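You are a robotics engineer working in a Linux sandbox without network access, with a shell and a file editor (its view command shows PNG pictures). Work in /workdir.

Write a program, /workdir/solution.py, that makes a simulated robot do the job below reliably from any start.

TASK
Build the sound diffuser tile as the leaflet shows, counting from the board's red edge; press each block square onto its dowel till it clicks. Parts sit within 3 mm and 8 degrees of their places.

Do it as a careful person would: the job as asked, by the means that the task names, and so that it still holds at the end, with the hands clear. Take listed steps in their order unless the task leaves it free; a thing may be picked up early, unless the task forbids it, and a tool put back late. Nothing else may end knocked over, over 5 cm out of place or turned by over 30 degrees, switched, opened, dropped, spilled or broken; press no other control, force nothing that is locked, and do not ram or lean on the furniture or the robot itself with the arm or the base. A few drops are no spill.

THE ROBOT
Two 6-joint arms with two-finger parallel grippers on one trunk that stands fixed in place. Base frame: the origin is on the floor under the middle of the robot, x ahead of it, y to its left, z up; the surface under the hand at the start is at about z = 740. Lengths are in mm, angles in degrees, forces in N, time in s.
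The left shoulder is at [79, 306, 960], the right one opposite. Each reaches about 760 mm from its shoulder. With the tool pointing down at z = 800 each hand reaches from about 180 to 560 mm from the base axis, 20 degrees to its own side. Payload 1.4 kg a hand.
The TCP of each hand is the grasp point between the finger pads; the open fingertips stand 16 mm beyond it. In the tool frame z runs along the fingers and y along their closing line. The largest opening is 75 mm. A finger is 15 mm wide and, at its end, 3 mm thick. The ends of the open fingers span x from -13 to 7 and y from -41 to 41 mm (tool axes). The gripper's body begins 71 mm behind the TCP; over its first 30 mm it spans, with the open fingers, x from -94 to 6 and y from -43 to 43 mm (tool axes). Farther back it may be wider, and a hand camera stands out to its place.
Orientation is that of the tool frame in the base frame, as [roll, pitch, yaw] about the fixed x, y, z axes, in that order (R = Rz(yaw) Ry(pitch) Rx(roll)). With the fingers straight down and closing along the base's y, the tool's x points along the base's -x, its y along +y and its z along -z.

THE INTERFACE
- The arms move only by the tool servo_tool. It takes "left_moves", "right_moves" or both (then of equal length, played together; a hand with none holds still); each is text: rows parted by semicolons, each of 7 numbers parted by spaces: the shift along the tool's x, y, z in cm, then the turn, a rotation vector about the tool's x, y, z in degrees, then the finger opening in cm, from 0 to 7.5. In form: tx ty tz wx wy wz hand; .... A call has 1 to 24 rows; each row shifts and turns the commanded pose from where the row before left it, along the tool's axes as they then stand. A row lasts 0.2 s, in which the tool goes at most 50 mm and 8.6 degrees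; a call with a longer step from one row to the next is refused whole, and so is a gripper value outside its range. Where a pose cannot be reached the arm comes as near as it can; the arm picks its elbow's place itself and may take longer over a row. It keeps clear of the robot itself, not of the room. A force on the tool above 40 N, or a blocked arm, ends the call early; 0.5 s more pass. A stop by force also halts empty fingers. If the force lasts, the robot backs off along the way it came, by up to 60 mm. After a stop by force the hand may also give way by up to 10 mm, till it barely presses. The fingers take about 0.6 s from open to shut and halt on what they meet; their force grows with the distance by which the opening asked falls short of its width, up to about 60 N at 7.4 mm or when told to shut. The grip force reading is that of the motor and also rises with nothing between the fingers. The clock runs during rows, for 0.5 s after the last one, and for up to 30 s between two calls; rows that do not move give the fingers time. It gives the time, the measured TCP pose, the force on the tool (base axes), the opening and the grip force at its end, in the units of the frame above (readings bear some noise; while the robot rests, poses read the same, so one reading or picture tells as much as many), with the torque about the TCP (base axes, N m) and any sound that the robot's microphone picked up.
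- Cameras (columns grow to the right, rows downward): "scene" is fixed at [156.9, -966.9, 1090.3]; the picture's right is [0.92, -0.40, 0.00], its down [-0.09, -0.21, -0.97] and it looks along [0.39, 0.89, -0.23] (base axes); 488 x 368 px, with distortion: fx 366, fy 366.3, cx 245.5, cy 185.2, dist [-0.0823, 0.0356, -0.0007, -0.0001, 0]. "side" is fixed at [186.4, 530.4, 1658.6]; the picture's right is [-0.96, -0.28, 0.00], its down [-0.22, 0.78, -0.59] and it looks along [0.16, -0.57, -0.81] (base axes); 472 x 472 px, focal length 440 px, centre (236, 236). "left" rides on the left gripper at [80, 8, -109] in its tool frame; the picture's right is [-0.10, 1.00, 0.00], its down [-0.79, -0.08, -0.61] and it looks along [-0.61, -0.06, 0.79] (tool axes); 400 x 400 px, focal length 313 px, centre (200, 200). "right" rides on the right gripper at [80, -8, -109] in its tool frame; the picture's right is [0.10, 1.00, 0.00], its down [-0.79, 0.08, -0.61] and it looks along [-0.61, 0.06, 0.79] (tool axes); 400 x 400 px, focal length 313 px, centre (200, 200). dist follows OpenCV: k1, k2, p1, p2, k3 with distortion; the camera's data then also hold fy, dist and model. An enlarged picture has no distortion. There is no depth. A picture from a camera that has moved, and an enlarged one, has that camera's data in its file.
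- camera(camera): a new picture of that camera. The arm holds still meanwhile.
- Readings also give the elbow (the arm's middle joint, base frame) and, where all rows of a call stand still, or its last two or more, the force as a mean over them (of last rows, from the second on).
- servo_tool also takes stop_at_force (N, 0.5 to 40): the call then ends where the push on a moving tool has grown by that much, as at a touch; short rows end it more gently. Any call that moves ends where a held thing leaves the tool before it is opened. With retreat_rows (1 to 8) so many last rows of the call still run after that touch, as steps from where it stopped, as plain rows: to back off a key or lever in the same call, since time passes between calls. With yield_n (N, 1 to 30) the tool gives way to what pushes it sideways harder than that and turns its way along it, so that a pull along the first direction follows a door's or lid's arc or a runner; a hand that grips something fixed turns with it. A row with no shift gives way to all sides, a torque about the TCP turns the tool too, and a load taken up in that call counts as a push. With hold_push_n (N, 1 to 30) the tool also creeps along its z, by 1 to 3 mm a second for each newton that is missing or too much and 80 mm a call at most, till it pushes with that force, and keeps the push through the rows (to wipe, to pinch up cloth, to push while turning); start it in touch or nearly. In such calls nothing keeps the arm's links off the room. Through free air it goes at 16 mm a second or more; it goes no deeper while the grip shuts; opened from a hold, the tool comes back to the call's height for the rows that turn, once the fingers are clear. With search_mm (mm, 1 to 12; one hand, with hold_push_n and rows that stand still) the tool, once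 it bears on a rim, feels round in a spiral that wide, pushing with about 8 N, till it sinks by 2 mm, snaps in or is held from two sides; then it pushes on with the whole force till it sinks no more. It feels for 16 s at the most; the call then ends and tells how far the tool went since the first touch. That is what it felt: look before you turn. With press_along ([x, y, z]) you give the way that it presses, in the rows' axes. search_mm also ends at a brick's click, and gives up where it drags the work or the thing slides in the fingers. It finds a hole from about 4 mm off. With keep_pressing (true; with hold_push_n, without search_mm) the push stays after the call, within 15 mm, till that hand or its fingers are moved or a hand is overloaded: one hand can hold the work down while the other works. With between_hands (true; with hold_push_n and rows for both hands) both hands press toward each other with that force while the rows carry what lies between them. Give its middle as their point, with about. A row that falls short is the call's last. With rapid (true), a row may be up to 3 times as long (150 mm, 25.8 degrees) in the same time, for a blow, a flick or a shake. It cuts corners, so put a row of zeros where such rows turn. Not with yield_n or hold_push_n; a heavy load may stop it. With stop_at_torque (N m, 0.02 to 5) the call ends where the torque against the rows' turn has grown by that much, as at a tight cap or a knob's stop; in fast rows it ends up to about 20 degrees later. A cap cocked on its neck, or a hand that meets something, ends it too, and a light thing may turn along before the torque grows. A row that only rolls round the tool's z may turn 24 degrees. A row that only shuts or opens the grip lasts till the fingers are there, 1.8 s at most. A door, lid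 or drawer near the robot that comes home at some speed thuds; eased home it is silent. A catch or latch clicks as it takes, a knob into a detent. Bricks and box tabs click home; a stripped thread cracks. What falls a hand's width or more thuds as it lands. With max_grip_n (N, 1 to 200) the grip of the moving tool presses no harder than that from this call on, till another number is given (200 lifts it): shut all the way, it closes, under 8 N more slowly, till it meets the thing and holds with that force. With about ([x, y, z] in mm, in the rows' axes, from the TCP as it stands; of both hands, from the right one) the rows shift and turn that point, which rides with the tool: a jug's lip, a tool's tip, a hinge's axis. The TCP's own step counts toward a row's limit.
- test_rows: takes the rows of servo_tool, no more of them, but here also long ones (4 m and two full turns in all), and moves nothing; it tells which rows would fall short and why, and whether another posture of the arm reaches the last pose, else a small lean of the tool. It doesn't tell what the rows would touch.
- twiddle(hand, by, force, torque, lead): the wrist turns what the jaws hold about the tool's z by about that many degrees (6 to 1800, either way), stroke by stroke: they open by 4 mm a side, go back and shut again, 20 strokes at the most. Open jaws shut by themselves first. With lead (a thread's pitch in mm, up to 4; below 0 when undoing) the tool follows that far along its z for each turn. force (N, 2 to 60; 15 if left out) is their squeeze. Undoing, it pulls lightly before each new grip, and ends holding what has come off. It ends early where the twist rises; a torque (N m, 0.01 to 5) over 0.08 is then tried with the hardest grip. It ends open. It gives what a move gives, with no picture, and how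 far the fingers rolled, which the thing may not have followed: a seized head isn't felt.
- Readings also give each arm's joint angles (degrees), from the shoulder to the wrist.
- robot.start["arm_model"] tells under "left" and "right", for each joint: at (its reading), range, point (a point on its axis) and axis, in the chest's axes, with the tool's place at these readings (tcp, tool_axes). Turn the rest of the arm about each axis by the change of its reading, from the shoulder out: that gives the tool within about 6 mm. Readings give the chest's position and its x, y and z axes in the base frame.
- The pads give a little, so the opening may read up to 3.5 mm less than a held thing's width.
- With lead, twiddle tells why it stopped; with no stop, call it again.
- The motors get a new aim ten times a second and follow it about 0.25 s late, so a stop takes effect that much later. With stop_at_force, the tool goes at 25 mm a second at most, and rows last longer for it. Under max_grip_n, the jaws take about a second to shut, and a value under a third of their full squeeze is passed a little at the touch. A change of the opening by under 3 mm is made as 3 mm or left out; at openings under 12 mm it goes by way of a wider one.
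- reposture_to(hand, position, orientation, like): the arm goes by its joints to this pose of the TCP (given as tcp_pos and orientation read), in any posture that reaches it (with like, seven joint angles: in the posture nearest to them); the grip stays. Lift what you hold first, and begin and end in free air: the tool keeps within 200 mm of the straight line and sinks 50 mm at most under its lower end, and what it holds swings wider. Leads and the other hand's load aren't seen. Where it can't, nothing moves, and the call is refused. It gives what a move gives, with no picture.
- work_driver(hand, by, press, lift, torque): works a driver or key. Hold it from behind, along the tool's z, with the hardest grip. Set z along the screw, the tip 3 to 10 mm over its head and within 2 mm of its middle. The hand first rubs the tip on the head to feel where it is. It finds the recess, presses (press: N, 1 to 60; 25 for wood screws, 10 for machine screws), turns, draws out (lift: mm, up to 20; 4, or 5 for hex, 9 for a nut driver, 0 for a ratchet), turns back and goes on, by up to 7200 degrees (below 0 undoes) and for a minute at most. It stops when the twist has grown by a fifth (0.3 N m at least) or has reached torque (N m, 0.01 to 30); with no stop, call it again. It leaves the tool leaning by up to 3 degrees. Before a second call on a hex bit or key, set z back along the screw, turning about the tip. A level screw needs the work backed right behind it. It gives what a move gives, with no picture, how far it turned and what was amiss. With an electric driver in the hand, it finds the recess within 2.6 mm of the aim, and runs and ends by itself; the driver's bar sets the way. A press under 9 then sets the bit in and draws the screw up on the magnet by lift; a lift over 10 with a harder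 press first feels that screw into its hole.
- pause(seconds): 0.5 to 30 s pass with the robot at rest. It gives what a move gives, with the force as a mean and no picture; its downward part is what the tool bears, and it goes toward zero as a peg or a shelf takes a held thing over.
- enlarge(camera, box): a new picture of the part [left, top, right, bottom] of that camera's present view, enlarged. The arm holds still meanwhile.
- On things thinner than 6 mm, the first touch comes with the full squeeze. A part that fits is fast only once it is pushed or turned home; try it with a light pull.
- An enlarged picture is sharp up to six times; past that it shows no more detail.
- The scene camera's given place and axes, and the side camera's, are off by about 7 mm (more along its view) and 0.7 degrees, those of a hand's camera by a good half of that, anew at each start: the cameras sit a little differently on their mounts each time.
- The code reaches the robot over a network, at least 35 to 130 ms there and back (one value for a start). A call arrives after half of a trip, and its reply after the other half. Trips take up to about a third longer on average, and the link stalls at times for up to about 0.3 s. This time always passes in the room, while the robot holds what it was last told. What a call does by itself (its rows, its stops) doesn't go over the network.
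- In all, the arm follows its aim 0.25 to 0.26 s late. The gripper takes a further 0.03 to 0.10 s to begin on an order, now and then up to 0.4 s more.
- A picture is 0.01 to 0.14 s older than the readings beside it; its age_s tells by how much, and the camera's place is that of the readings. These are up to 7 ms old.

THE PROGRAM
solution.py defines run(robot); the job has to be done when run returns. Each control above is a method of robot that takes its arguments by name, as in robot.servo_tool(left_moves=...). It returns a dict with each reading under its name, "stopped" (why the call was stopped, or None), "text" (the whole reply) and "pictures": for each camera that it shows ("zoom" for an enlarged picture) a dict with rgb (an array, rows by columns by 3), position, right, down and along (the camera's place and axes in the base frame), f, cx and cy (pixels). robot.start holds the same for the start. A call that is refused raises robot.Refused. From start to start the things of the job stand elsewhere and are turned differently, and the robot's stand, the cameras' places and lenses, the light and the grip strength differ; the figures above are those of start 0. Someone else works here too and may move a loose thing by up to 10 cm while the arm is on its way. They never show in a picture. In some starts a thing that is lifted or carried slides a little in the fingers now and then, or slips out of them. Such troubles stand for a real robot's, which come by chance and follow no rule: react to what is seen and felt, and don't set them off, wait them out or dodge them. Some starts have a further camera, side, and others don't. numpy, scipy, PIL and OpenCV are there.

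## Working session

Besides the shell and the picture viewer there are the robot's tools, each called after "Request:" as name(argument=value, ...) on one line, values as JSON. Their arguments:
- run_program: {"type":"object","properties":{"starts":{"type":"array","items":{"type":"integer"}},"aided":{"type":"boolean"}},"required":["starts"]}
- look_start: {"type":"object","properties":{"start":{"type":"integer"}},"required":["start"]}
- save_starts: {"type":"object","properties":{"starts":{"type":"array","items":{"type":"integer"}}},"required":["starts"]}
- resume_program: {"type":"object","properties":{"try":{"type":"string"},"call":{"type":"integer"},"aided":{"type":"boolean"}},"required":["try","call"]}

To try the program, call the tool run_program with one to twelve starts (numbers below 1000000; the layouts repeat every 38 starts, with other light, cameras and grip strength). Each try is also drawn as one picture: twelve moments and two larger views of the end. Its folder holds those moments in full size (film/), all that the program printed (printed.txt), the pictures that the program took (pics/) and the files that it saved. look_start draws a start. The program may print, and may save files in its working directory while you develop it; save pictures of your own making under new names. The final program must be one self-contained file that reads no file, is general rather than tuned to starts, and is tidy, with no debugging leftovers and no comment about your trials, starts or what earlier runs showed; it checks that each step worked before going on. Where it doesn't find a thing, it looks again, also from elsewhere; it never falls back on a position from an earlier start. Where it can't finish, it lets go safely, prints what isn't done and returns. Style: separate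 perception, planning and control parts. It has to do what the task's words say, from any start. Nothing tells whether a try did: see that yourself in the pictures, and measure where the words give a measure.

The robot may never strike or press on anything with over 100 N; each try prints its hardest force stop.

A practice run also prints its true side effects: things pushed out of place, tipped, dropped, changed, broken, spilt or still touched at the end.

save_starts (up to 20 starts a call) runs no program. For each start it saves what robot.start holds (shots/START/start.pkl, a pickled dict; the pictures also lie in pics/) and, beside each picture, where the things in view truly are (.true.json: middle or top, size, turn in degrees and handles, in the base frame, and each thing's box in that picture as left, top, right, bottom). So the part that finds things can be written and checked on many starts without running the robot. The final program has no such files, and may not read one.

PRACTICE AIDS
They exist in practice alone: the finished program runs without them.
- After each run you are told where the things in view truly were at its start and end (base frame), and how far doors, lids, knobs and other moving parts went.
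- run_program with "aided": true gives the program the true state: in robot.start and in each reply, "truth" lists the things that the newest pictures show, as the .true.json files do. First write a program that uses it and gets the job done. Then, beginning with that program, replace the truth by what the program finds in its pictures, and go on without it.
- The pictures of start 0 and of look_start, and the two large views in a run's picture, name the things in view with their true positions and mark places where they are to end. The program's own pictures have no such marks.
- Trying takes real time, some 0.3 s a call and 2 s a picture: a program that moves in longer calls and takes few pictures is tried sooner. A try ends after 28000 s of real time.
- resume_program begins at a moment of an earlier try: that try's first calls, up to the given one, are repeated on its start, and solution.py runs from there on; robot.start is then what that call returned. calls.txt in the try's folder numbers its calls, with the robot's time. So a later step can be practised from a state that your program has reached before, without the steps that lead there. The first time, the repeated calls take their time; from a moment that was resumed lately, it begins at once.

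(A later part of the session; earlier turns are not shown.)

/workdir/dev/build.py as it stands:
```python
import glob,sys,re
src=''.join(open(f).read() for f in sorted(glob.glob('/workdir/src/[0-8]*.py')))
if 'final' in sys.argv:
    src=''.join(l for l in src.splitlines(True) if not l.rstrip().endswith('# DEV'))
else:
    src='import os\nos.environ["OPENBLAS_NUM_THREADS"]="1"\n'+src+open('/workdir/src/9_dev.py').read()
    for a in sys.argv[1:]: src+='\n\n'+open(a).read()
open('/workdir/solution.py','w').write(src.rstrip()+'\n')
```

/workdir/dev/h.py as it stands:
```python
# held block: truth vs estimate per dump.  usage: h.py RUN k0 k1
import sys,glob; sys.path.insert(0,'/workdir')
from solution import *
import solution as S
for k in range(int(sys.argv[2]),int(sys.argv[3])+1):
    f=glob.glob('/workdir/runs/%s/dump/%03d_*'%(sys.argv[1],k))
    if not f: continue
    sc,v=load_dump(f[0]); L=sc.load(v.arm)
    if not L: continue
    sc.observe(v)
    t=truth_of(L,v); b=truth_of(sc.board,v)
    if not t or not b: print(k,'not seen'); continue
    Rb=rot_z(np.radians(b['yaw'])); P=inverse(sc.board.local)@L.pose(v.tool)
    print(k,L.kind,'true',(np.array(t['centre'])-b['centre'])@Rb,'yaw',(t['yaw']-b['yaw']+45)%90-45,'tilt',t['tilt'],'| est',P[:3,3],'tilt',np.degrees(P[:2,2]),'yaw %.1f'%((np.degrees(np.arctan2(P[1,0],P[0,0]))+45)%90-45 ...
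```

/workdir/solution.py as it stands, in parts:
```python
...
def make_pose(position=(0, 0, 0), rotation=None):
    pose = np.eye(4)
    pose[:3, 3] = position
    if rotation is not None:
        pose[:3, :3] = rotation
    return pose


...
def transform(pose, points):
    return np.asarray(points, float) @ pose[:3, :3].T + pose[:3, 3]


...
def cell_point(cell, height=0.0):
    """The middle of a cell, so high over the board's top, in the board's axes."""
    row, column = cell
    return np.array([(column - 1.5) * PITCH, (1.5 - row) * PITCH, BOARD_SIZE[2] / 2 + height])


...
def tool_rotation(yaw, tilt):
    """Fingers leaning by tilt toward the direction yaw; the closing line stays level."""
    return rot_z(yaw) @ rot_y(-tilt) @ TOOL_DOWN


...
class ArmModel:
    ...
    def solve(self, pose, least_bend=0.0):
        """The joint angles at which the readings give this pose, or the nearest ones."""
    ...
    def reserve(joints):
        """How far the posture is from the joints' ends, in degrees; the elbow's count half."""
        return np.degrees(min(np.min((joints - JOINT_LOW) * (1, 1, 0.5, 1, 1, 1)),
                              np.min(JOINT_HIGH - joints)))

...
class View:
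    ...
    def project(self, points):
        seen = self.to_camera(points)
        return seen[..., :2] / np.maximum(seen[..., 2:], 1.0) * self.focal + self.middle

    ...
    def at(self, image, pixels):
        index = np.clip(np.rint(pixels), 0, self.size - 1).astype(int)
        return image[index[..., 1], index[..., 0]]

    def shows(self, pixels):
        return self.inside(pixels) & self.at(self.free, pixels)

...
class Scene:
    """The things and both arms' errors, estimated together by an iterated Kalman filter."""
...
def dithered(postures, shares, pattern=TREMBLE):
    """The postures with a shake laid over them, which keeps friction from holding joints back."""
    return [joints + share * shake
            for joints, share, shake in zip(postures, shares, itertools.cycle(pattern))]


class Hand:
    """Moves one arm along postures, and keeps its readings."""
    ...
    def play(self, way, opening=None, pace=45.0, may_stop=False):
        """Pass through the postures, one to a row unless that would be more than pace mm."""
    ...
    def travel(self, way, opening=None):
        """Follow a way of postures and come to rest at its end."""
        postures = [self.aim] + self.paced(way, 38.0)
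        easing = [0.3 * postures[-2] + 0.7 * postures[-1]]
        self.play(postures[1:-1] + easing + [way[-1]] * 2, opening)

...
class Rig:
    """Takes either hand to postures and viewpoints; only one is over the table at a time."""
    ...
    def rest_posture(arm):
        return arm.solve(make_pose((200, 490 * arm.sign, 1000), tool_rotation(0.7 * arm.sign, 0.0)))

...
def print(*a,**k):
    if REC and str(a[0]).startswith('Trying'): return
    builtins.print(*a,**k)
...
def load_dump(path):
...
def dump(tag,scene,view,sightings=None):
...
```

```bash
cd /workdir && grep "   see" runs/021_start53/log.txt | awk '$4>=484 && $4<=497' | sed 's/  */ /g' | cut -c1-150; cat dev/show.py; python3 dev/h.py 021_start53 104 112 | cut -c1-150
```

```text
 see 110 call 491 BAD beige (0, 1) [ 512.4 -124.7 775. ] 1143 0.02 14 0.00 ([515.0, -124.0, 775.0], 0)
 see 111 call 497 weak Board [ 451.6 -143.1 750. ] 2619 0.64 25 0.56 ([455.0, -143.0, 756.0], 0)
import sys,glob; sys.path.insert(0,'/workdir')
from solution import *
run=glob.glob(f'/workdir/runs/{sys.argv[1]}')[0]; ims=[]; cl='c' in sys.argv; big=2 if 'big' in sys.argv else 1
for k in sys.argv[2:]:
    if not k.isdigit(): continue
    f=glob.glob(run+'/dump/%03d_*'%int(k))[0]; sc,v=load_dump(f)
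    if 'raw' not in sys.argv: S=sc.observe(v)
    im=overlay(sc,v,big); cv2.putText(im,k,(5,390*big),0,.7,(0,255,255),2); ims.append(im)
    if cl: ims.append(cv2.resize(classes(v),None,fx=big,fy=big))
sheet(ims,min(len(ims),4//big))
104 grey true [ 20.9  62.4 118. ] yaw 1.0 tilt 1 | est [ 19.   63.1 122.9] tilt [-0.   0.3] yaw 0.5 board [455.0, -143.0, 756.0] -91.0 w 37.4
105 grey true [22.  59.4 89. ] yaw 0.0 tilt 1 | est [21.  60.2 94.4] tilt [0.  0.7] yaw 0.4 board [455.0, -143.0, 756.0] -91.0 w 37.4
106 grey true [21.9 60.4 74. ] yaw 0.0 tilt 1 | est [21.1 60.2 78.7] tilt [0.4 0.5] yaw 0.3 board [455.0, -143.0, 756.0] -91.0 w 37.4
109 grey true [117.8  13.1 138. ] yaw -1.0 tilt 1 | est [117.8  13.3 166.9] tilt [ 1.1 -0.7] yaw -0.3 board [455.0, -143.0, 756.0] -91.0 w 37.0
110 grey true [-19.3  17.7 145. ] yaw -1.0 tilt 2 | est [-19.4  18.9 173.1] tilt [-0.1  1.5] yaw -0.3 board [455.0, -143.0, 756.0] -91.0 w 37.0
111 grey true [-20.3  17.6 118. ] yaw 0.0 tilt 1 | est [-20.4  17.7 146.1] tilt [-0.1  0.9] yaw 0.1 board [455.0, -143.0, 756.0] -91.0 w 37.0
112 grey true [-21.4  20.6  95. ] yaw 0.0 tilt 1 | est [-21.8  20.3 123.1] tilt [-0.3  0.8] yaw -0.1 board [455.0, -143.0, 756.0] -91.0 w 37.0
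```

```bash
cd /workdir && cat src/1_view.py
```

```text
# ======================================================================================
# Perception
# ======================================================================================

COLOURS = ("beige", "orange", "purple", "grey", "red", "dowel", "pale")
BEIGE, ORANGE, PURPLE, GREY, RED, DOWEL, PALE = range(len(COLOURS))
OUTLINE, CREASE, THIN_LINE, SHEEN = range(4)
GRAZING = 0.35  # a face seen more obliquely than this sine mirrors the table and loses its colour

Marks = namedtuple("Marks", "point along outward colour form length")
Hits = namedtuple("Hits", "body depth facing")


def ramp(values, low, high):
    return np.clip((values - low) / (high - low), 0.0, 1.0)


class View:
    """One picture of a hand camera, with its pixels sorted into the colours of the job."""

    def __init__(self, arm, picture, opening):
        self.arm, self.opening = arm, opening
        self.picture, self.truth = picture, REC and REC.last and REC.last.get("truth")  # DEV
        self.rgb = np.asarray(picture["rgb"], np.float32)
        self.size = np.array(self.rgb.shape[1::-1])
        self.focal = picture["f"]
        self.middle = np.array([picture["cx"], picture["cy"]]) - 0.5
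        self.joints = arm.solve(read_camera_pose(picture) @ inverse(arm.mount))
        self.place()
        gripper = self._gripper_mask()
        margin = 2 * int(self.focal / 90) + 1
        self.free = cv2.dilate(gripper, np.ones((margin, margin), np.uint8)) == 0
        self.colours = self._sort_colours(gripper)

    def place(self):
        """Take the true poses of the tool and the camera from the arm's model."""
        self.tool = self.arm.true_tool(self.joints)
        self.camera = self.tool @ self.arm.true_mount()

    def to_camera(self, points):
        return (points - self.camera[:3, 3]) @ self.camera[:3, :3]

    def project(self, points):
        seen = self.to_camera(points)
        return seen[..., :2] / np.maximum(seen[..., 2:], 1.0) * self.focal + self.middle

    def sensitivity(self, points, normals):
        """Rows: pixels along the normal per motion of the point's body in the base frame."""
        seen = self.to_camera(points)
        slope = np.c_[normals, -np.sum(normals * seen[:, :2], axis=1) / seen[:, 2]]
        slope = slope * (self.focal / seen[:, 2:]) @ self.camera[:3, :3].T
        return np.c_[slope, np.cross(points, slope)]

    def rays(self, pixels):
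        slopes = (pixels - self.middle) / self.focal
        return np.c_[slopes, np.ones(len(pixels))] @ self.camera[:3, :3].T

    def inside(self, pixels, border=0):
        return np.all((pixels >= border) & (pixels <= self.size - 1 - border), axis=-1)

    def at(self, image, pixels):
        index = np.clip(np.rint(pixels), 0, self.size - 1).astype(int)
        return image[index[..., 1], index[..., 0]]

    def shows(self, pixels):
        return self.inside(pixels) & self.at(self.free, pixels)

    def flatten(self, image, origin, across, down, shape):
        """The image as it lies on a plane: pixel (i, j) is at origin + j across + i down."""
        lens = np.array([[self.focal, 0, self.middle[0]], [0, self.focal, self.middle[1]],
                         [0, 0, 1]])
        plane = np.array([across, down, origin - self.camera[:3, 3]], float).T
        warp = lens @ self.camera[:3, :3].T @ plane
        flat = cv2.warpPerspective(image.astype(np.float32), warp, (shape[1], shape[0]),
                                   flags=cv2.INTER_LINEAR | cv2.WARP_INVERSE_MAP)
        rows, columns = np.ogrid[:shape[0], :shape[1]]
        flat[warp[2, 0] * columns + warp[2, 1] * rows + warp[2, 2] < 10] = 0
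        return flat

    def _gripper_mask(self):
        pieces = [box_corners((101, 150, 40)) + (-44, 0, -81)]
        for sign in (-1, 1):
            sections = [finger_corners(sign, self.opening, s) for s in FINGER_SECTIONS]
            pieces += [np.r_[a, b] for a, b in zip(sections, sections[1:])]
        mask = np.zeros(self.rgb.shape[:2], np.uint8)
        for piece in pieces:
            pixels = np.rint(self.project(transform(self.tool, piece))).astype(np.int32)
            cv2.fillConvexPoly(mask, cv2.convexHull(pixels), 1)
        return mask

    def _white_balance(self, tint, light, gripper):
        """The camera's tint on colourless things: first the gripper's, then the table's."""
        if self.arm.neutral is None:
            core = cv2.erode(gripper, np.ones((31, 31), np.uint8)) > 0
            self.arm.neutral = np.median(tint[core], axis=0)
        bright = self.free & (light > 0.5 * np.percentile(light[self.free], 80))
        tints = tint[bright & (self.rgb.max(axis=2) < 250)][::5]
        neutral = self.arm.neutral
        for _ in range(4):
            near = tints[np.linalg.norm(tints - neutral, axis=1) < 0.1]
            if len(near) < 400:
                return self.arm.neutral
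            neutral = near.mean(axis=0)
        self.arm.neutral = 0.7 * self.arm.neutral + 0.3 * neutral
        return neutral

    def _sort_colours(self, gripper):
        smooth = cv2.GaussianBlur(self.rgb, (0, 0), 0.8)
        logs, light = np.log(smooth + 6) + 0.2 * (smooth / 255) ** 4, smooth.mean(axis=2)
        tint = logs[..., :2] - logs[..., 1:]
        tint = tint - self._white_balance(tint, light, gripper)
        reddish, yellowish = tint[..., 0], tint[..., 1]
        light = light / max(np.percentile(light[self.free], 85), 1.0)
        purple = ramp(0.5 * reddish - yellowish, 0.3, 0.5) * ramp(yellowish, -0.1, -0.25)
        red = ramp(reddish - 0.5 * yellowish, 0.55, 0.8) * (1 - purple)
        rest = 1 - purple - red
        deep = rest * ramp(yellowish + reddish, 0.7, 0.9)
        orange = deep * ramp(reddish - 0.3 * yellowish, 0.17, 0.27)
        beige = (rest - deep) * ramp(yellowish + 0.3 * reddish, 0.11, 0.19)
        grey = (rest - deep - beige) * ramp(light, 0.62, 0.42)
        pale = rest - deep - beige - grey
        brown = beige * ramp(light, 0.5, 0.38)  # may also be orange in shade, or grey mirroring wood
        rusty = brown * ramp(reddish - 0.7 * yellowish, 0.05, 0.15)
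        return np.dstack([beige, orange + rusty, purple, grey + brown - rusty, red, deep - orange,
                          pale]).astype(np.float32)


def line_marks(view, start, end, outward, colour, form):
    """Evenly spaced points of a straight edge, to be looked for in the picture."""
    pixels = np.clip(view.project(np.array([start, end])), -400, 800)
    count = int(np.clip(np.linalg.norm(pixels[1] - pixels[0]) / 7, 2, 36))
    shares = 0.04 + 0.92 * (np.arange(count)[:, None] + 0.5) / count
    return Marks(start + shares * (end - start), np.tile(unit(end - start), (count, 1)),
                 np.tile(outward, (count, 1)), np.full(count, colour), np.full(count, form),
                 np.full(count, 0.9 * np.linalg.norm(end - start) / count))


def join_marks(parts):
    return Marks(*(np.concatenate(field) for field in zip(*parts)))


class Body:
    """A box-shaped thing. Its pose is kept relative to its carrier: the board, a hand or none."""
    colour = PALE
    own_colours = ()

    def __init__(self, size, local):
        self.size, self.local = np.array(size, float), local
        self.carrier = None
        self.slot = None

    def pose(self, tool=None):
        if self.carrier is None:
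            return self.local
        return (tool if isinstance(self.carrier, ArmModel) else self.carrier.local) @ self.local

    def box_marks(self, view, skip=()):
        """The box's edges that face the camera."""
        pose, half = self.pose(view.tool), self.size / 2
        eye = transform(inverse(pose), view.camera[:3, 3])
        faces = [sign * axis for axis in np.eye(3) for sign in (-1, 1)]
        parts = []
        for first, second in itertools.combinations(faces, 2):
            if first @ second or tuple(first + second) in skip:
                continue
            middle, reach = (first + second) * half, (1 - abs(first + second)) * half
            sight = unit(eye - middle)
            low, high = sorted((first @ sight, second @ sight))
            if high > 0.03 and not 0 < low < 0.1:
                ends = transform(pose, [middle - reach, middle + reach])
                form = CREASE if low > 0 else OUTLINE if high > GRAZING else SHEEN
                parts.append(line_marks(view, *ends, pose[:3, :3] @ unit(middle), self.colour, form))
        return parts

    def marks(self, view):
        return self.box_marks(view)


class Block(Body):
    """A block; its hole is in the face at -z."""

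    def __init__(self, kind, local):
        super().__init__((BLOCK_WIDTH, BLOCK_WIDTH, BLOCK_HEIGHTS[kind]), local)
        self.kind, self.colour = kind, COLOURS.index(kind)
        self.own_colours = (self.colour,)
        self.cell = None
        self.tumbled = False  # if so, its hole may prove to be at the other end
        self.detours = 0

    @property
    def upright(self):
        """Whether it stands on the table with its hole down."""
        return self.local[2, 2] > 0.98 and self.local[2, 3] - self.size[2] / 2 < TABLE_Z + 10

    def __repr__(self):
        return f"{self.kind} block"


class Board(Body):
    colour = BEIGE
    own_colours = (BEIGE, RED, DOWEL)

    def __init__(self, local):
        super().__init__(BOARD_SIZE, local)
        self.dowels = list(CELLS)

    def seat(self, cell, kind):
        """The pose of a block that is home on the cell's dowel."""
        return self.local @ make_pose(cell_point(cell, BLOCK_HEIGHTS[kind] / 2))

    def marks(self, view):
        half, _, top = self.size / 2
        axes = self.local[:3, :3]

        def line(start, end, outward, colour, form):
            ends = transform(self.local, [(*start, top), (*end, top)])
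            return line_marks(view, *ends, axes @ (*outward, 0), colour, form)

        parts = self.box_marks(view, skip=[(0, 1, 1)])
        for y, sign in ((half, 1), (half - RED_WIDTH, -1)):
            parts.append(line((-half, y), (half, y), (0, sign), RED, OUTLINE))
        for at in PITCH * np.arange(-2, 3):
            parts.append(line((at, -2 * PITCH), (at, 2 * PITCH), (1, 0), BEIGE, THIN_LINE))
            parts.append(line((-2 * PITCH, at), (2 * PITCH, at), (0, 1), BEIGE, THIN_LINE))
        turns = np.radians([0, 45, 90, 135, 180, 225, 270, 315])
        heights = DOWEL_HEIGHT * np.array([1, 1, 0.5, 0, 0, 0, 0.5, 1])
        for cell in self.dowels:
            foot = transform(self.local, cell_point(cell))
            away = foot - view.camera[:3, 3]
            angles = np.arctan2(away[1], away[0]) + turns
            outward = np.c_[np.cos(angles), np.sin(angles), np.zeros(8)]
            parts.append(Marks(foot + DOWEL_RADIUS * outward + np.outer(heights, (0, 0, 1)),
                               outward[:, [1, 0, 2]] * (-1, 1, 0), outward, np.full(8, DOWEL),
                               np.full(8, OUTLINE), np.full(8, 2.0)))
        return parts


class Leaflet(Body):
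    def __init__(self, local):
        super().__init__(LEAFLET_SIZE, local)

    def plan_points(self, points):
        """Where points (x, y) of the board are drawn in the leaflet's view from above."""
        flat = np.asarray(points)[:, :2] * PLAN_SCALE + PLAN_MIDDLE
        return transform(self.local, np.c_[flat, np.full(len(flat), self.size[2] / 2)])

    def marks(self, view):
        h = BOARD_SIZE[0] / 2
        r = h - RED_WIDTH
        edges = (((-h, h), (h, h), (0, 1), RED), ((-h, r), (h, r), (0, -1), RED),
                 ((-h, -h), (h, -h), (0, -1), BEIGE), ((-h, -h), (-h, r), (-1, 0), BEIGE),
                 ((h, -h), (h, r), (1, 0), BEIGE))
        return [line_marks(view, *self.plan_points([start, end]),
                           self.local[:3, :2] @ outward, colour, OUTLINE)
                for start, end, outward, colour in edges]


def finger_marks(view):
    """The outline of the open fingers, which tells how the camera sits on the tool."""
    parts = []
    for sign in (-1, 1):
        tip, waist, hip, root = (finger_corners(sign, view.opening, s) for s in FINGER_SECTIONS[:4])
        edges = ((tip[1], waist[1], (0, sign, 0)), (waist[1], root[1], (0, sign, 0)),
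                 (tip[3], waist[3], (0, -sign, 0)), (waist[3], hip[3], (0, -sign, 0)),
                 (tip[0], tip[1], (0, 0, 1)))
        parts += [line_marks(view, *transform(view.tool, [start, end]),
                             view.tool[:3, :3] @ outward, GREY, OUTLINE)
                  for start, end, outward in edges]
    return parts


def cast(view, bodies, pixels):
    """For each pixel, the index of the nearest body seen there (or -1), its depth and the sine
    of the angle at which the ray meets it."""
    rays = view.rays(pixels)
    nearest, depth = np.full(len(pixels), -1), np.full(len(pixels), np.inf)
    facing = np.zeros(len(pixels))
    for index, body in enumerate(bodies):
        pose = body.pose(view.tool)
        corners = view.project(transform(pose, box_corners(body.size)))
        near = np.flatnonzero(np.all((pixels >= corners.min(axis=0))
                                     & (pixels <= corners.max(axis=0)), axis=1))
        eye = transform(inverse(pose), view.camera[:3, 3])
        way = rays[near] @ pose[:3, :3] + 1e-12
        a, b = (-body.size / 2 - eye) / way, (body.size / 2 - eye) / way
        enter, leave = np.minimum(a, b).max(axis=1), np.maximum(a, b).min(axis=1)
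        hit = (enter < leave) & (enter > 0) & (enter < depth[near])
        nearest[near[hit]], depth[near[hit]] = index, enter[hit]
        facing[near[hit]] = np.max(abs(unit(way)) * (np.minimum(a, b) == enter[:, None]), axis=1)[hit]
    return Hits(nearest, depth, facing)


def render(view, bodies, stride=2):
    """The hits of the whole picture, as grids of every stride-th pixel."""
    columns, rows = np.meshgrid(*(np.arange(0, n, stride) for n in view.size))
    hits = cast(view, bodies, np.c_[columns.ravel(), rows.ravel()].astype(float))
    return Hits(*(field.reshape(rows.shape) for field in hits))


class EdgeMatch:
    """The bodies' unhidden edge points, each paired with the edge found near it in a picture."""
    STEP, FLANK = 0.5, 2.0  # pixels

    def __init__(self, view, bodies, fitted, fingers):
        groups = [(bodies.index(body), body.marks(view)) for body in fitted]
        groups += [(-1, finger_marks(view))] if fingers else []
        marks = join_marks([part for _, parts in groups for part in parts])
        owner = np.concatenate([np.full(len(part.point), index)
                                for index, parts in groups for part in parts])
        pixel = view.project(marks.point)
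        along = view.project(marks.point + 0.1 * marks.along) - pixel
        normal = unit(along)[:, ::-1] * (1, -1)
        outward = view.project(marks.point + 0.1 * marks.outward) - pixel
        normal *= np.where(np.sum(normal * outward, axis=1) < 0, -1, 1)[:, None]
        half = np.minimum(5 * np.linalg.norm(along, axis=1) * marks.length, 4.0)
        along = unit(along) * half[:, None]
        depth = view.to_camera(marks.point)[:, 2]
        keep = view.inside(pixel, 5) & (depth > 25)
        for probe in (along, -along, -2.5 * normal, 2.5 * normal):
            other, other_depth, _ = cast(view, bodies, pixel + probe)
            keep &= (owner < 0) | (view.at(view.free, pixel + probe)
                                   & ((other == owner) | (other_depth > depth - 3)))
        behind = np.array([body.colour for body in bodies] + [-1])[other]
        self.contrast = ((marks.form == OUTLINE) & (behind != marks.colour))[keep]
        self.view, self.owner, self.point = view, owner[keep], marks.point[keep]
        self.pixel, self.normal, self.along = pixel[keep], normal[keep], along[keep]
        self.colour, self.form = marks.colour[keep], marks.form[keep]
        self.slack = np.hypot(1.0, 0.35 * view.focal / depth[keep])  # pixels
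        self.found, self.weight = self.pixel, np.zeros(len(self.pixel))

    def search(self, reach):
        """Find each point's edge within reach pixels along its normal."""
        flank = int(self.FLANK / self.STEP)
        count = int(np.ceil(reach.max() / self.STEP)) + flank
        offsets = self.STEP * np.arange(-count, count + 1)
        line = self.pixel[:, None] + offsets[:, None] * self.normal[:, None]
        profile = np.mean([cv2.remap(self.view.rgb, np.float32(line + share * self.along[:, None]),
                                     None, cv2.INTER_LINEAR, borderMode=cv2.BORDER_REPLICATE)
                           for share in np.linspace(-1, 1, 7)], axis=0)
        profile = cv2.GaussianBlur(profile, (7, 1), 1.1)
        light = profile.mean(axis=2)
        level = cv2.blur(light, (13, 1)) + 25
        signal = np.dstack([light, 2 * (profile[..., :2] - profile[..., 1:])])
        step = np.linalg.norm(np.gradient(signal, self.STEP, axis=1), axis=2) / level
        groove = (np.minimum(np.roll(light, 3, 1), np.roll(light, -3, 1)) - light) / level
        ridge = (np.roll(light, 3, 1) + np.roll(light, -3, 1) - 2 * light) / level
        strength = np.where((self.form == THIN_LINE)[:, None], ridge, step)
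        index = np.clip(np.rint(line), 0, self.view.size - 1).astype(int)
        own = self.view.colours[index[..., 1], index[..., 0], self.colour[:, None]]
        within, beyond = np.roll(own, flank, 1), np.roll(own, -flank, 1)
        fits = within * np.where(self.contrast[:, None], 1 - 0.7 * beyond, 0.5 + 0.5 * beyond)
        fits = np.maximum(fits, 0.3 * (self.form == SHEEN)[:, None])
        before, after = np.roll(strength, 1, 1), np.roll(strength, -1, 1)
        peak = (strength >= before) & (strength > after) & (strength > 0.012)
        peak &= (abs(offsets) <= reach[:, None]) & ((self.form != THIN_LINE)[:, None] | (groove > 0))
        quality = peak * fits * abs(strength) / (abs(strength) + 0.05)
        best = np.argmax(quality * np.exp(-0.7 * (offsets / reach[:, None]) ** 2), axis=1)
        pick = np.arange(len(best)), best
        curve = np.minimum(before[pick] - 2 * strength[pick] + after[pick], -1e-9)
        fine = np.clip(0.5 * (before[pick] - after[pick]) / curve, -0.5, 0.5)
        self.found = self.pixel + (offsets[best] + self.STEP * fine)[:, None] * self.normal
        self.weight = np.where(quality[pick] > 0.08, quality[pick], 0.0)

    def misses(self):
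        return np.sum((self.found - self.view.project(self.point)) * self.normal, axis=1)


class Sighting(namedtuple("Sighting", "area colour marks edges")):
    """What a picture says of a body: the pixels where it should show, the share of them in
    its colour, the edge points in view and the share of them that lie on an edge."""

    @property
    def good(self):
        return self.marks >= 8 and self.edges > 0.55 and self.colour + self.edges > 1.35

    @property
    def bad(self):
        return self.area > 900 and self.colour + (self.edges if self.marks >= 8 else self.colour) < 0.9

    @property
    def doubtful(self):
        return self.bad or (self.marks >= 16 and not self.good)


UNSEEN = Sighting(0, 0.0, 0, 0.0)


def tile_sighting(board, sightings):
    """The sighting of the board and the blocks on it, taken as one."""
    area, colour, marks, edges = np.array([UNSEEN] + [
        sighting for body, sighting in sightings.items() if board in (body, body.carrier)]).T
    return Sighting(area.sum(), area @ colour / max(area.sum(), 1),
                    marks.sum(), marks @ edges / max(marks.sum(), 1))


class Scene:
    """The things and both arms' errors, estimated together by an iterated Kalman filter."""
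    SLOTS = 22
    EDGE_NOISE = 0.7  # pixels

    def __init__(self, start):
        self.arms = {side: ArmModel(side, start) for side in SIDES}
        self.clear()

    def clear(self):
        for arm in self.arms.values():
            arm.errors = np.zeros_like(arm.errors)
        self.bodies = []
        self.board = self.leaflet = self.plan = None
        self.covariance = np.diag(np.r_[ArmModel.PRIOR, ArmModel.PRIOR,
                                        np.zeros(6 * self.SLOTS)] ** 2)

    @property
    def blocks(self):
        return [body for body in self.bodies if isinstance(body, Block)]

    @property
    def loose(self):
        return [block for block in self.blocks if block.carrier is None]

    @property
    def resting(self):
        return [block for block in self.blocks if not isinstance(block.carrier, ArmModel)]

    @property
    def complete(self):
        """Whether the place of every block is known."""
        return bool(self.plan) and len(self.blocks) >= len(self.plan)

    def load(self, arm):
        return next((block for block in self.blocks if block.carrier is arm), None)

    @staticmethod
    def _index(thing):
        if isinstance(thing, ArmModel):
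            return np.arange(24) + (0 if thing.side == "left" else 24)
        return np.arange(6) + 48 + 6 * thing.slot

    def add(self, body):
        body.slot = min(set(range(self.SLOTS)) - {other.slot for other in self.bodies})
        self.bodies.append(body)

    def remove(self, body):
        self._fade(self._index(body), 0.0)
        self.bodies.remove(body)

    def assign(self, body, carrier, local):
        """Give the body a new carrier and pose, unrelated to the old ones."""
        body.carrier, body.local = carrier, local
        self._fade(self._index(body), 0.0)

    def _fade(self, index, share):
        self.covariance[index] *= share
        self.covariance[:, index] *= share

    def doubt(self, body, deviations):
        """Allow for a motion of the body, given along and about its own axes."""
        index = self._index(body)
        self.covariance[index, index] += deviations ** 2

    def doubt_slide(self, body, mm, degrees):
        """Allow for the body's having slid and turned on a level surface."""
        index = self._index(body)
        axes = np.kron(np.eye(2), body.pose()[:3, :3].T) * spread([mm, mm, 0], [0, 0, degrees])
        self.covariance[np.ix_(index, index)] += axes @ axes.T

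    def _renew_play(self, view):
        """The joints' play changes from one picture to the next."""
        index, kept = self._index(view.arm)[ArmModel.PLAY], 0.5
        self._fade(index, kept)
        view.arm.errors[ArmModel.PLAY] *= kept
        self.covariance[index, index] += (1 - kept ** 2) * ArmModel.PRIOR[ArmModel.PLAY] ** 2

    def snapshot(self):
        return (self.covariance.copy(), [(arm, arm.errors.copy()) for arm in self.arms.values()],
                [(body, body.local) for body in self.bodies])

    def restore(self, snapshot):
        covariance, arms, bodies = snapshot
        self.covariance, self.bodies = covariance.copy(), [body for body, _ in bodies]
        for arm, errors in arms:
            arm.errors = errors.copy()
        for body, local in bodies:
            body.local = local

    def present(self, view):
        """The bodies that may show in the view."""
        bodies = []
        for body in self.bodies:
            if body.carrier is view.arm or not isinstance(body.carrier, ArmModel):
                corners = transform(body.pose(view.tool), box_corners(body.size))
                pixels = view.project(corners)
                if (np.all(pixels.max(axis=0) > 0) and np.all(pixels.min(axis=0) < view.size)
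                        and view.to_camera(corners)[:, 2].max() > 30):
                    bodies.append(body)
        return bodies

    def _rows(self, view, bodies, owners, slopes):
        """How points of the bodies move in the picture with each number of the state."""
        tool, camera = view.arm.error_motions(view.joints)
        rows = np.zeros((len(slopes), len(self.covariance)))
        rows[:, self._index(view.arm)] = -slopes @ camera
        for owner in np.unique(owners):
            own = np.flatnonzero(owners == owner)
            carrier = view.arm
            if owner >= 0:
                body, carrier = bodies[owner], bodies[owner].carrier
                rows[np.ix_(own, self._index(body))] = slopes[own] @ adjoint(body.pose(view.tool))
            if carrier is not None:
                motions = tool if carrier is view.arm else adjoint(carrier.pose())
                rows[np.ix_(own, self._index(carrier))] += slopes[own] @ motions
        return rows

    def _apply(self, snapshot, change):
        _, arms, bodies = snapshot
        for arm, errors in arms:
            arm.errors = errors + change[self._index(arm)]
        for body, local in bodies:
            body.local = local @ from_step(change[self._index(body)])

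    def align(self, view, body, seen):
        """Shift the state, as a start for a fit, till the body shows where the pose seen does."""
        corners = np.repeat(box_corners(body.size), 2, axis=0)
        normals = np.tile(np.eye(2), (8, 1))
        points = transform(body.pose(view.tool), corners)
        misses = np.sum((view.project(transform(seen, corners)) - view.project(points)) * normals, 1)
        rows = self._rows(view, [body], np.zeros(16, int), view.sensitivity(points, normals))
        spreads = rows @ self.covariance @ rows.T + 25 * np.eye(16)
        self._apply(self.snapshot(), self.covariance @ rows.T @ np.linalg.solve(spreads, misses))

    def fit(self, view, ignore=(), fingers=False):
        """Bring the state into line with the edges in the view; returns each body's sighting."""
        self._renew_play(view)
        view.place()
        prior, covariance = self.snapshot(), self.covariance
        bodies = self.present(view)
        fitted = [body for body in bodies if body not in ignore]
        if not fitted and not fingers:
            return self._sightings(view, bodies, None)
        change, identity = np.zeros(len(covariance)), np.eye(len(covariance))
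        gain, limit = identity, 14.0
        for _ in range(6):
            match = EdgeMatch(view, bodies, fitted, fingers)
            if not len(match.point):
                break
            rows = self._rows(view, bodies, match.owner, view.sensitivity(match.point, match.normal))
            reach = np.minimum(3 * np.sqrt(np.sum(rows @ covariance * rows, axis=1) + 1), limit)
            last, limit = limit <= 2, max(2.0, 0.55 * reach.max())
            reach = np.maximum(reach, 2 * match.slack)
            match.search(reach)
            misses = match.misses() + rows @ change
            for scale in (0.5, 0.3, 0.2):
                weight = match.weight / (1 + ((misses - rows @ change) / (scale * reach)) ** 2) ** 2
                weighted = rows.T * weight / (self.EDGE_NOISE * match.slack) ** 2
                gain = identity + covariance @ (weighted @ rows)
                change = np.linalg.solve(gain, covariance @ (weighted @ misses))
            self._apply(prior, change)
            view.place()
            match.weight[abs(misses - rows @ change) > match.slack] = 0
            if last:
                break
        covariance = np.linalg.solve(gain, covariance)
        self.covariance = (covariance + covariance.T) / 2
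        return self._sightings(view, bodies, match)

    @staticmethod
    def _sightings(view, bodies, match):
        stride = 3
        labels, _, facing = render(view, bodies, stride)
        labels[~view.free[::stride, ::stride] | (facing < GRAZING)] = -1
        colours = view.colours[::stride, ::stride]
        sightings = {}
        for index, body in enumerate(bodies):
            own = colours[labels == index][:, list(body.own_colours)].sum(axis=1)
            hits = match.weight[match.owner == index] > 0 if match else []
            share = 1.0 if not body.own_colours else float(own.mean()) if len(own) else 0.0
            sightings[body] = Sighting(len(own) * stride ** 2, share, len(hits),
                                       float(np.mean(hits)) if len(hits) else 0.0)
        return sightings

    def observe(self, view, fingers=False):
        """Fit the view; things that don't match get a wider search and are else left out."""
        for block in self.blocks:
            if block.carrier is None:
                self.doubt_slide(block, 0.15, 0.3)
        before = self.snapshot()
        sightings = self.fit(view, fingers=fingers)
        odd = [body for body, sighting in sightings.items() if sighting.doubtful]
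        if not odd:
            return sightings
        self.restore(before)
        for body in odd:
            self._widen(body)
        wider = self.fit(view, fingers=fingers)
        failed = [body for body in odd if not wider.get(body, UNSEEN).good]
        if not failed:
            return wider
        self.restore(before)
        for body in set(odd) - set(failed):
            self._widen(body)
        final = self.fit(view, ignore=failed, fingers=fingers)
        return {**final, **{body: sightings[body] for body in failed}}

    def _widen(self, body):
        if isinstance(body.carrier, ArmModel):
            self.doubt(body, spread(4.0, 6.0))
        elif body.carrier is None:
            self.doubt_slide(body, 5.0, 8.0 if isinstance(body, Block) else 2.0)
        else:
            self.doubt_slide(body, 0.5, 2.0)
```

```bash
cd /workdir && python3 dev/show.py 021_start53 c 104 109
```

```text
(no output)
```

View /workdir/view/a.png

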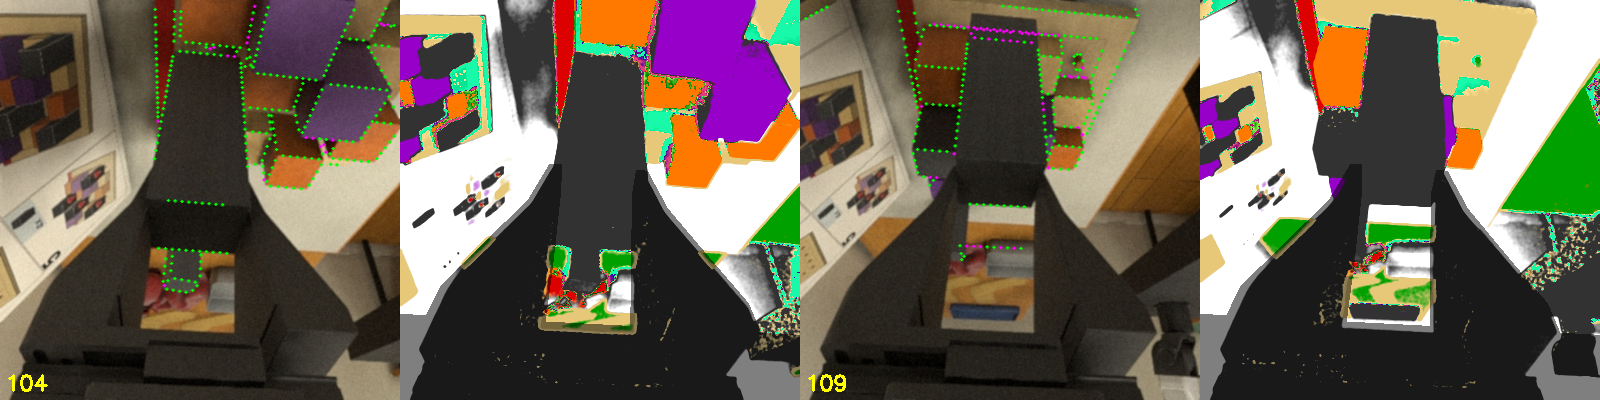

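```bash
cd /workdir && cat src/2_find.py
```

```text
WORK_ORIGIN, WORK_SPAN = np.array([120.0, -620.0]), np.array([800.0, 1240.0])
NEAREST_X = 172.0  # of a block in front of the robot's platform
FARTHEST = 745.0  # from an arm's foot, of a block that it might reach


def flatten_level(view, image, height, scale):
    """The image as it lies on a level plane over the work area: rows along y, columns along x."""
    shape = (int(WORK_SPAN[1] / scale), int(WORK_SPAN[0] / scale))
    return view.flatten(image, np.r_[WORK_ORIGIN, height], (scale, 0, 0), (0, scale, 0), shape)


def turned_grid(radius, scale, yaw):
    """The coordinates of a square template's pixels in axes turned by yaw."""
    ticks = scale * np.arange(-int(radius / scale), int(radius / scale) + 1)
    x, y = np.meshgrid(ticks, ticks)
    return x * np.cos(yaw) + y * np.sin(yaw), y * np.cos(yaw) - x * np.sin(yaw)


def correlate(image, template):
    return cv2.filter2D(image, -1, template.astype(np.float32), borderType=cv2.BORDER_CONSTANT)


def best_spot(score, scale):
    _, value, _, spot = cv2.minMaxLoc(score)
    return value, scale * np.array(spot, float)


def find_board(views):
    """The board's pose, from its wooden square and red edge, or None."""
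    scale, half = 4.0, BOARD_SIZE[0] / 2
    total = 0
    for view in views:
        total = total + np.array([flatten_level(view, layer * view.free, TABLE_Z + BOARD_SIZE[2], scale)
                                  for layer in np.moveaxis(view.colours, 2, 0)])
    shares = total / np.maximum(total.sum(axis=0), 1)
    wood, red = shares[BEIGE] + shares[RED], shares[RED]
    tile = wood + 0.7 * shares[[ORANGE, PURPLE]].sum(axis=0) + 0.3 * shares[GREY] - shares[PALE]
    best = (0.45, None)
    for yaw in np.radians(np.arange(0, 360, 4)):
        x, y = turned_grid(160, scale, yaw)
        edge = np.maximum(abs(x), abs(y))
        square, rim = edge < half, (edge >= half) & (edge < half + 12)
        strip = square & (y > half - RED_WIDTH)
        score = (correlate(tile, 0.7 * square / square.sum())
                 - correlate(wood, 0.3 * rim / rim.sum()) + correlate(red, 0.4 * strip / strip.sum()))
        value, spot = best_spot(score, scale)
        if value > best[0]:
            middle = np.r_[WORK_ORIGIN + spot, TABLE_Z + BOARD_SIZE[2] / 2]
            best = (value, make_pose(middle, rot_z(yaw)))
    return best[1]


def match_board(scene, view):
    """Fit a view of the board, which may show far from where it is expected; returns whether
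    it then matches. If it doesn't, the scene stays as it was."""
    before = scene.snapshot()
    for search in (False, True):
        view.place()
        seen = find_board([view]) if search else None
        if seen is not None:
            scene.align(view, scene.board, seen)
        sighting = tile_sighting(scene.board, scene.fit(view, fingers=view.opening > 70))
        log("board", view.arm.side, search, sighting)  # DEV
        if sighting.marks > 100 and sighting.edges > 0.68:
            return True
        scene.restore(before)
    return False


def find_leaflet(views, board):
    """The pose of the leaflet behind the board, from the outline of its plan, or None."""
    scale, half, shape = 2.5, BOARD_SIZE[0] / 2, (64, 360)
    x, y = (values / PLAN_SCALE for values in turned_grid(66, scale, 0.0))
    edge = np.maximum(abs(x), abs(y))
    strip = (edge < half) & (y > half - RED_WIDTH)
    templates = (strip, (edge < half) & (edge > 2 * PITCH) & ~strip,
                 (edge > half + 4) & (edge < half + 18) & (y < half))
    layers = [np.dstack([view.colours[..., [RED, BEIGE, PALE]], np.ones(view.free.shape)])
              * view.free[..., None] for view in views]
    best = (0.55, None)
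    for gap, yaw in itertools.product(np.arange(90, 240, 6), np.radians([-10, 0, 10])):
        axes = rot_z(yaw - np.pi / 2) @ rot_x(np.pi / 2 - LEAFLET_LEAN)
        origin = np.r_[board.local[:2, 3] + (gap, 0), TABLE_Z] - axes[:, 0] * scale * shape[1] / 2
        total = sum(view.flatten(layer, origin, scale * axes[:, 0], scale * axes[:, 1], shape)
                    for view, layer in zip(views, layers))
        score = sum(correlate(total[..., i] / np.maximum(total[..., 3], 2), part / part.sum())
                    for i, part in enumerate(templates)) / 3
        value, spot = best_spot(score, scale)
        if value > best[0]:
            middle = origin + axes @ np.r_[spot - PLAN_MIDDLE, -LEAFLET_SIZE[2] / 2]
            best = (value, make_pose(middle, axes))
    return best[1]


def in_sight(scene, view, points, body):
    """Which of a body's points lie in the picture and aren't hidden by other things."""
    pixels = view.project(points)
    depth = cast(view, [other for other in scene.present(view) if other is not body], pixels).depth
    return view.shows(pixels) & (depth > view.to_camera(points)[:, 2])


def colours_at(scene, views, points, body):
    """The mean colour shares at points of a body, over the views that show them, or None."""
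    seen = np.concatenate([view.at(view.colours, view.project(points))[in_sight(scene, view, points, body)]
                           for view in views])
    return seen.mean(axis=0) if len(seen) >= len(points) else None


def find_dowels(scene, views):
    """The cells of the board that have a dowel, or None if that isn't plain for some cell."""
    dowels = []
    for cell in CELLS:
        points = transform(scene.board.local, [cell_point(cell, z) for z in (4, 6, 8)])
        shares = colours_at(scene, views, points, scene.board)
        if shares is None or 0.12 < shares[DOWEL] + shares[ORANGE] < 0.35:
            return None
        if shares[DOWEL] + shares[ORANGE] > 0.12:
            dowels.append(cell)
    return dowels


def read_plan(scene, views):
    """The kind of block that the leaflet shows on each dowel, or None if it isn't plain."""
    patch = np.array(list(itertools.product((-10, 0, 10), (-10, 0, 10), (0,))))
    plan = {}
    for cell in scene.board.dowels:
        points = scene.leaflet.plan_points(cell_point(cell) + patch)
        shares = colours_at(scene, views, points, scene.leaflet)
        if shares is None:
            return None
        votes = shares[[BEIGE, ORANGE, PURPLE, GREY]] + (0, 0, 0, shares[PALE])
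        if votes.max() < 0.55:
            return None
        plan[cell] = COLOURS[int(np.argmax(votes))]
    return plan


def leftovers(scene, view, colour):
    """Two layers of the view: what no known thing explains, and what of that has this colour."""
    bodies = scene.present(view)
    labels = cv2.resize(np.float32(render(view, bodies).body), tuple(map(int, view.size)),
                        interpolation=cv2.INTER_NEAREST).astype(int)
    explained = np.zeros(labels.shape)
    for index, body in enumerate(bodies):
        if body is not scene.board or body.colour == colour:
            own = view.colours[..., list(body.own_colours)].sum(axis=2) if body.own_colours else 1
            explained += (labels == index) * ramp(own, 0.1, 0.5)
    unknown = view.free * (1 - explained)
    return unknown, unknown * ramp(view.colours[..., colour], 0.1, 0.5)


def block_guesses(scene, layers, kind, lying, level):
    """Poses, best first, at which a block resting on that level would explain left-over pixels."""
    scale, length = 2.0, BLOCK_HEIGHTS[kind]
    height, long_side = (BLOCK_WIDTH, length) if lying else (length, BLOCK_WIDTH)
    votes = seen = 0
    for view, (unknown, tinted) in layers.items():
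        top = flatten_level(view, np.dstack([tinted, unknown]), level + height, scale)
        below = np.maximum(*(flatten_level(view, unknown - tinted, level + share * height, scale)
                             for share in (0.15, 0.55)))
        votes, seen = votes + top[..., 0] * (1 - 0.6 * below), seen + top[..., 1]
    footprint = np.float32(votes / np.maximum(seen, 1)) ** 2
    yaws = np.radians(np.arange(0, 180 if lying else 90, 10))
    scores = []
    for yaw in yaws:
        x, y = turned_grid(long_side / 2 + 22, scale, yaw)
        edge = np.maximum(abs(x) - long_side / 2, abs(y) - BLOCK_WIDTH / 2)
        face, rim = edge < -1, (edge > 1) & (edge < 8)
        scores.append(correlate(footprint, face / face.sum() - rim / rim.sum()))
    places = WORK_ORIGIN + scale * np.dstack(np.indices(footprint.shape)[::-1])
    if level > TABLE_Z:
        possible = np.linalg.norm(places - scene.board.local[:2, 3], axis=2) < 0.7 * BOARD_SIZE[0]
    else:
        possible = (places[..., 0] > NEAREST_X) & np.any(
            [np.linalg.norm(places - arm.foot[:2, 3], axis=2) < FARTHEST
             for arm in scene.arms.values()], axis=0)
    score, turn = np.max(scores, axis=0) * possible, np.argmax(scores, axis=0)
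    guesses = []
    while len(guesses) < (3 if level > TABLE_Z else 8):
        _, value, _, spot = cv2.minMaxLoc(score)
        if value < 0.2:
            break
        rotation = rot_z(yaws[turn[spot[::-1]]]) @ rot_y(np.pi / 2 if lying else 0.0)
        guesses.append(make_pose(np.r_[places[spot[::-1]], level + height / 2], rotation))
        cv2.circle(score, spot, int(30 / scale), 0, -1)
    return guesses


def try_block(scene, views, block):
    """Fit a supposed block to the views; returns how well it matches, 0 to 1. Nothing else
    in the scene changes."""
    before, cameras = scene.snapshot(), [(view.tool, view.camera) for view in views]
    scene.add(block)
    scene.doubt_slide(block, 5.0, 8.0)
    scene.doubt(block, block.tumbled * spread(3.0, 6.0))
    corners = transform(block.local, 0.7 * box_corners(block.size))
    worth = {view: np.sum(in_sight(scene, view, corners, block))
             / np.linalg.norm((view.camera[:3, 3] - corners[0]) * (1, 1, 0.6)) for view in views}
    best = [view for view in sorted(views, key=worth.get, reverse=True)[:4] if worth[view]]
    sightings = [scene.fit(view).get(block, UNSEEN) for view in best]
    scene.restore(before)
    for view, poses in zip(views, cameras):
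        view.tool, view.camera = poses
    return sum(s.marks * s.colour * s.edges for s in sightings) / (sum(s.marks for s in sightings) + 12)


def best_block(scene, views, kind, guess, tumbled):
    """The block that matches the views best near a guessed pose, and how well it does."""
    best = (0.0, None)
    for turn in np.radians([0, 0, 30, -30]):
        block = Block(kind, make_pose(guess[:3, 3], rot_z(turn) @ guess[:3, :3]))
        block.tumbled = tumbled
        quality = try_block(scene, views, block)
        if quality > best[0]:
            best, guess = (quality, block), block.local
        if not 0.15 < best[0] < 0.7:
            break
    log("guess", kind, guess[:2, 3], round(best[0], 2), guess[2, 2:])  # DEV
    return best


def find_blocks(scene, views, ghosts=(), tumbled=False):
    """Add to the scene the blocks seen in the views, as many as the plan needs, but none at the
    places of ghosts. The plainest come first: they explain what hides the others. Unless they
    may have tumbled, they stand on the table."""
    wanted, ways = Counter(scene.plan.values()), [(False, TABLE_Z)]
    if tumbled:
        heights = {DOWEL_HEIGHT / 2} | {block.size[2] for block in scene.blocks if block.cell}
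        levels = [TABLE_Z] + [TABLE_Z + BOARD_SIZE[2] + height for height in heights]
        ways = list(itertools.product((False, True), levels))
    for least, kind in itertools.product((0.62, 0.56, 0.5), reversed(BLOCK_HEIGHTS)):
        missing = wanted[kind] - sum(block.kind == kind for block in scene.blocks)
        if missing <= 0 or not views:
            continue
        layers = {view: leftovers(scene, view, COLOURS.index(kind)) for view in views}
        found = [best_block(scene, views, kind, guess, tumbled)
                 for way in ways for guess in block_guesses(scene, layers, kind, *way)]
        for quality, block in sorted(found, key=lambda entry: -entry[0]):
            taken = [other.pose()[:3, 3] for other in scene.resting] + list(ghosts)
            if quality > least and missing and all(
                    np.linalg.norm(place - block.local[:3, 3]) > 28 for place in taken):
                scene.add(block)
                scene.doubt_slide(block, 2.0, 3.0)
                scene.doubt(block, tumbled * spread(1.5, 3.0))
                missing -= 1


def find_hole(scene, view, block):
    """Turn a tumbled block end over end if the view shows that its hole isn't where it is thought
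    to be; returns whether that was so."""
    angles = np.radians(np.arange(0, 360, 30))
    for sign in (1, -1):
        rings = [transform(block.local, np.c_[radius * np.cos(angles), radius * np.sin(angles),
                                              np.full(len(angles), sign * block.size[2] / 2)])
                 for radius in (1.2, 2.8, 9.0, 12.0)]
        points = np.concatenate(rings)
        facing = sign * block.local[:3, 2] @ unit(view.camera[:3, 3] - points[0])
        if facing < GRAZING or not in_sight(scene, view, points, block).all():
            continue
        middle, around = np.split(view.at(view.rgb, view.project(points)).mean(axis=1), 2)
        contrast = np.percentile(middle, 30) / np.median(around)
        log("NOTE hole", block, sign, round(facing, 2), round(contrast, 2), round(np.median(around)))  # DEV
        if contrast < 0.75 if sign > 0 else contrast > 0.9:
            scene.assign(block, None, block.local @ make_pose(rotation=rot_x(np.pi)))
            scene.doubt(block, spread(1.0, 2.0))
            return True
    return False


def find_load(scene, view):
    """Search for the held block, which may have slid and swung between the fingers; returns
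    whether it was found elsewhere than before."""
    block, before = scene.load(view.arm), scene.snapshot()
    held, others = block.local, [body for body in scene.bodies if body is not block]
    down = -view.tool[2, :3] * (1, 0, 1)
    matches = []
    for slide, swing in itertools.product((0, 6, 12, 18, -6), (0, 7, -7, 14, -14, 22, -22, 32, -32)):
        scene.assign(block, view.arm, make_pose(slide * down, rot_y(np.radians(swing))) @ held)
        scene.doubt(block, spread(3.0, 4.0))
        matches.append((scene.fit(view, ignore=others).get(block, UNSEEN), block.local))
        scene.restore(before)
    sighting, local = max(matches, key=lambda match: match[0].colour * match[0].edges
                          * match[0].marks / (match[0].marks + 12))
    log("NOTE load", sighting, to_step(inverse(held) @ local) * (1, 1, 1, 57, 57, 57))  # DEV
    if not sighting.good or np.abs(transform(local - held, box_corners(block.size))).max() < 3:
        return False
    scene.assign(block, view.arm, local)
    scene.doubt(block, spread(1.5, 2.0))
    return True
```

```bash
cd /workdir && cat > exp/e5.py <<'E'
def run(robot):
    scene=Scene(robot.start); out=[]
    for side in ('right','left'):
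        arm=scene.arms[side]; hand=Hand(robot,arm); s=arm.sign
        for x,y,z,yaw,tilt in ((250,400,980,0,0),(430,130,930,-90,28),(430,130,930,0,15),(330,100,930,0,0),(560,330,930,0,50),(400,330,930,60,30)):
            q=arm.solve(make_pose((x,y*s,z),tool_rotation(np.radians(yaw*s),np.radians(tilt))))
            if arm.reserve(q)<5: continue
            row=[q]
            for sign in (1,-1):
                hand.travel([q+sign*np.radians([3,-3,3,4,4,4])]); hand.play(list(np.linspace(hand.aim,q,6)[1:])+[q]); row.append(hand.joints-q)
                hand.play(dithered([q]*6,(1.0,0.85,0.65,0.45,0.2,0.0))); row.append(hand.joints-q)
            out.append((side,row))
        hand.travel([Rig.rest_posture(arm)])
    pickle.dump(out,open('e5.pkl','wb'))
E
python3 dev/build.py exp/e5.py; python3 - <<'E'
import sys,glob; sys.path.insert(0,'/workdir')
from solution import *
D=[load_dump(f) for f in sorted(glob.glob('/workdir/runs/021_start41/dump/*survey*'))]
sc=D[-1][0]
for cell in ((2,1),(2,2),(1,1)):
  print(cell)
  for s,v in D[:12]:
    pts=transform(s.board.local,[cell_point(cell,z) for z in (4,6,8)]); px=v.project(pts)
    print('  ',v.arm.side,v.shows(px).sum(),v.at(v.colours,px).mean(0),v.at(v.rgb,px).mean(0),v.arm.neutral*10)
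  if cell==(2,2): break
E
python3 dev/show.py 021_start41 c 2 8
```

```text
(2, 1)
   left 3 [1. 0. 0. 0. 0. 0. 0.] [222. 201. 150.] [0.4 1. ]
   left 3 [1. 0. 0. 0. 0. 0. 0.] [159.  140.  102.7] [0.4 1. ]
   left 3 [1. 0. 0. 0. 0. 0. 0.] [119.  102.3  72.3] [0.4 1. ]
   left 3 [1. 0. 0. 0. 0. 0. 0.] [173.7 154.3 113.7] [0.3 1. ]
   left 3 [1. 0. 0. 0. 0. 0. 0.] [129.3 111.7  79.3] [0.4 1. ]
   right 3 [0. 0. 0. 0. 0. 1. 0.] [159.3 108.7  51. ] [0.3 1.2]
   right 3 [0.1 0.  0.  0.  0.  0.9 0. ] [179.3 124.7  62.3] [0.3 1.2]
   right 3 [0.  0.1 0.  0.  0.  0.9 0. ] [198.3 138.3  64. ] [0.3 1.2]
   right 3 [0.1 0.  0.  0.  0.  0.9 0. ] [148.3 101.   50. ] [0.3 1.2]
   right 3 [0. 0. 0. 0. 0. 1. 0.] [197. 138.  65.] [0.4 1.2]
   right 0 [1. 0. 0. 0. 0. 0. 0.] [206. 179. 132.] [0.4 1.1]
   right 0 [1. 0. 0. 0. 0. 0. 0.] [234. 206. 151.] [0.5 1.1]
(2, 2)
   left 3 [0.1 0.  0.  0.  0.  0.9 0. ] [161.3 112.7  53.7] [0.4 1. ]
   left 3 [0.  0.1 0.  0.  0.  0.9 0. ] [110.   71.3  28.7] [0.4 1. ]
   left 3 [0.  0.  0.  0.  0.  0.9 0. ] [109.  72.  33.] [0.4 1. ]
   left 3 [0. 0. 0. 0. 0. 1. 0.] [131.7  90.7  40.3] [0.3 1. ]
   left 3 [0.1 0.  0.  0.  0.  0.9 0. ] [99.7 64.3 28.7] [0.4 1. ]
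   right 3 [0.  0.1 0.  0.  0.  0.9 0. ] [146.3  98.   48. ] [0.3 1.2]
   right 3 [0.2 0.2 0.  0.1 0.  0.5 0. ] [140.   93.7  49.7] [0.3 1.2]
   right 3 [0. 0. 0. 0. 0. 1. 0.] [155.3 104.7  44.3] [0.3 1.2]
   right 3 [0.1 0.2 0.  0.  0.  0.7 0. ] [134.7  89.3  44.7] [0.3 1.2]
   right 3 [0. 0. 0. 0. 0. 1. 0.] [166.3 110.7  50. ] [0.4 1.2]
   right 0 [1. 0. 0. 0. 0. 0. 0.] [206. 179. 132.] [0.4 1.1]
   right 0 [1. 0. 0. 0. 0. 0. 0.] [176. 155. 109.] [0.5 1.1]
```

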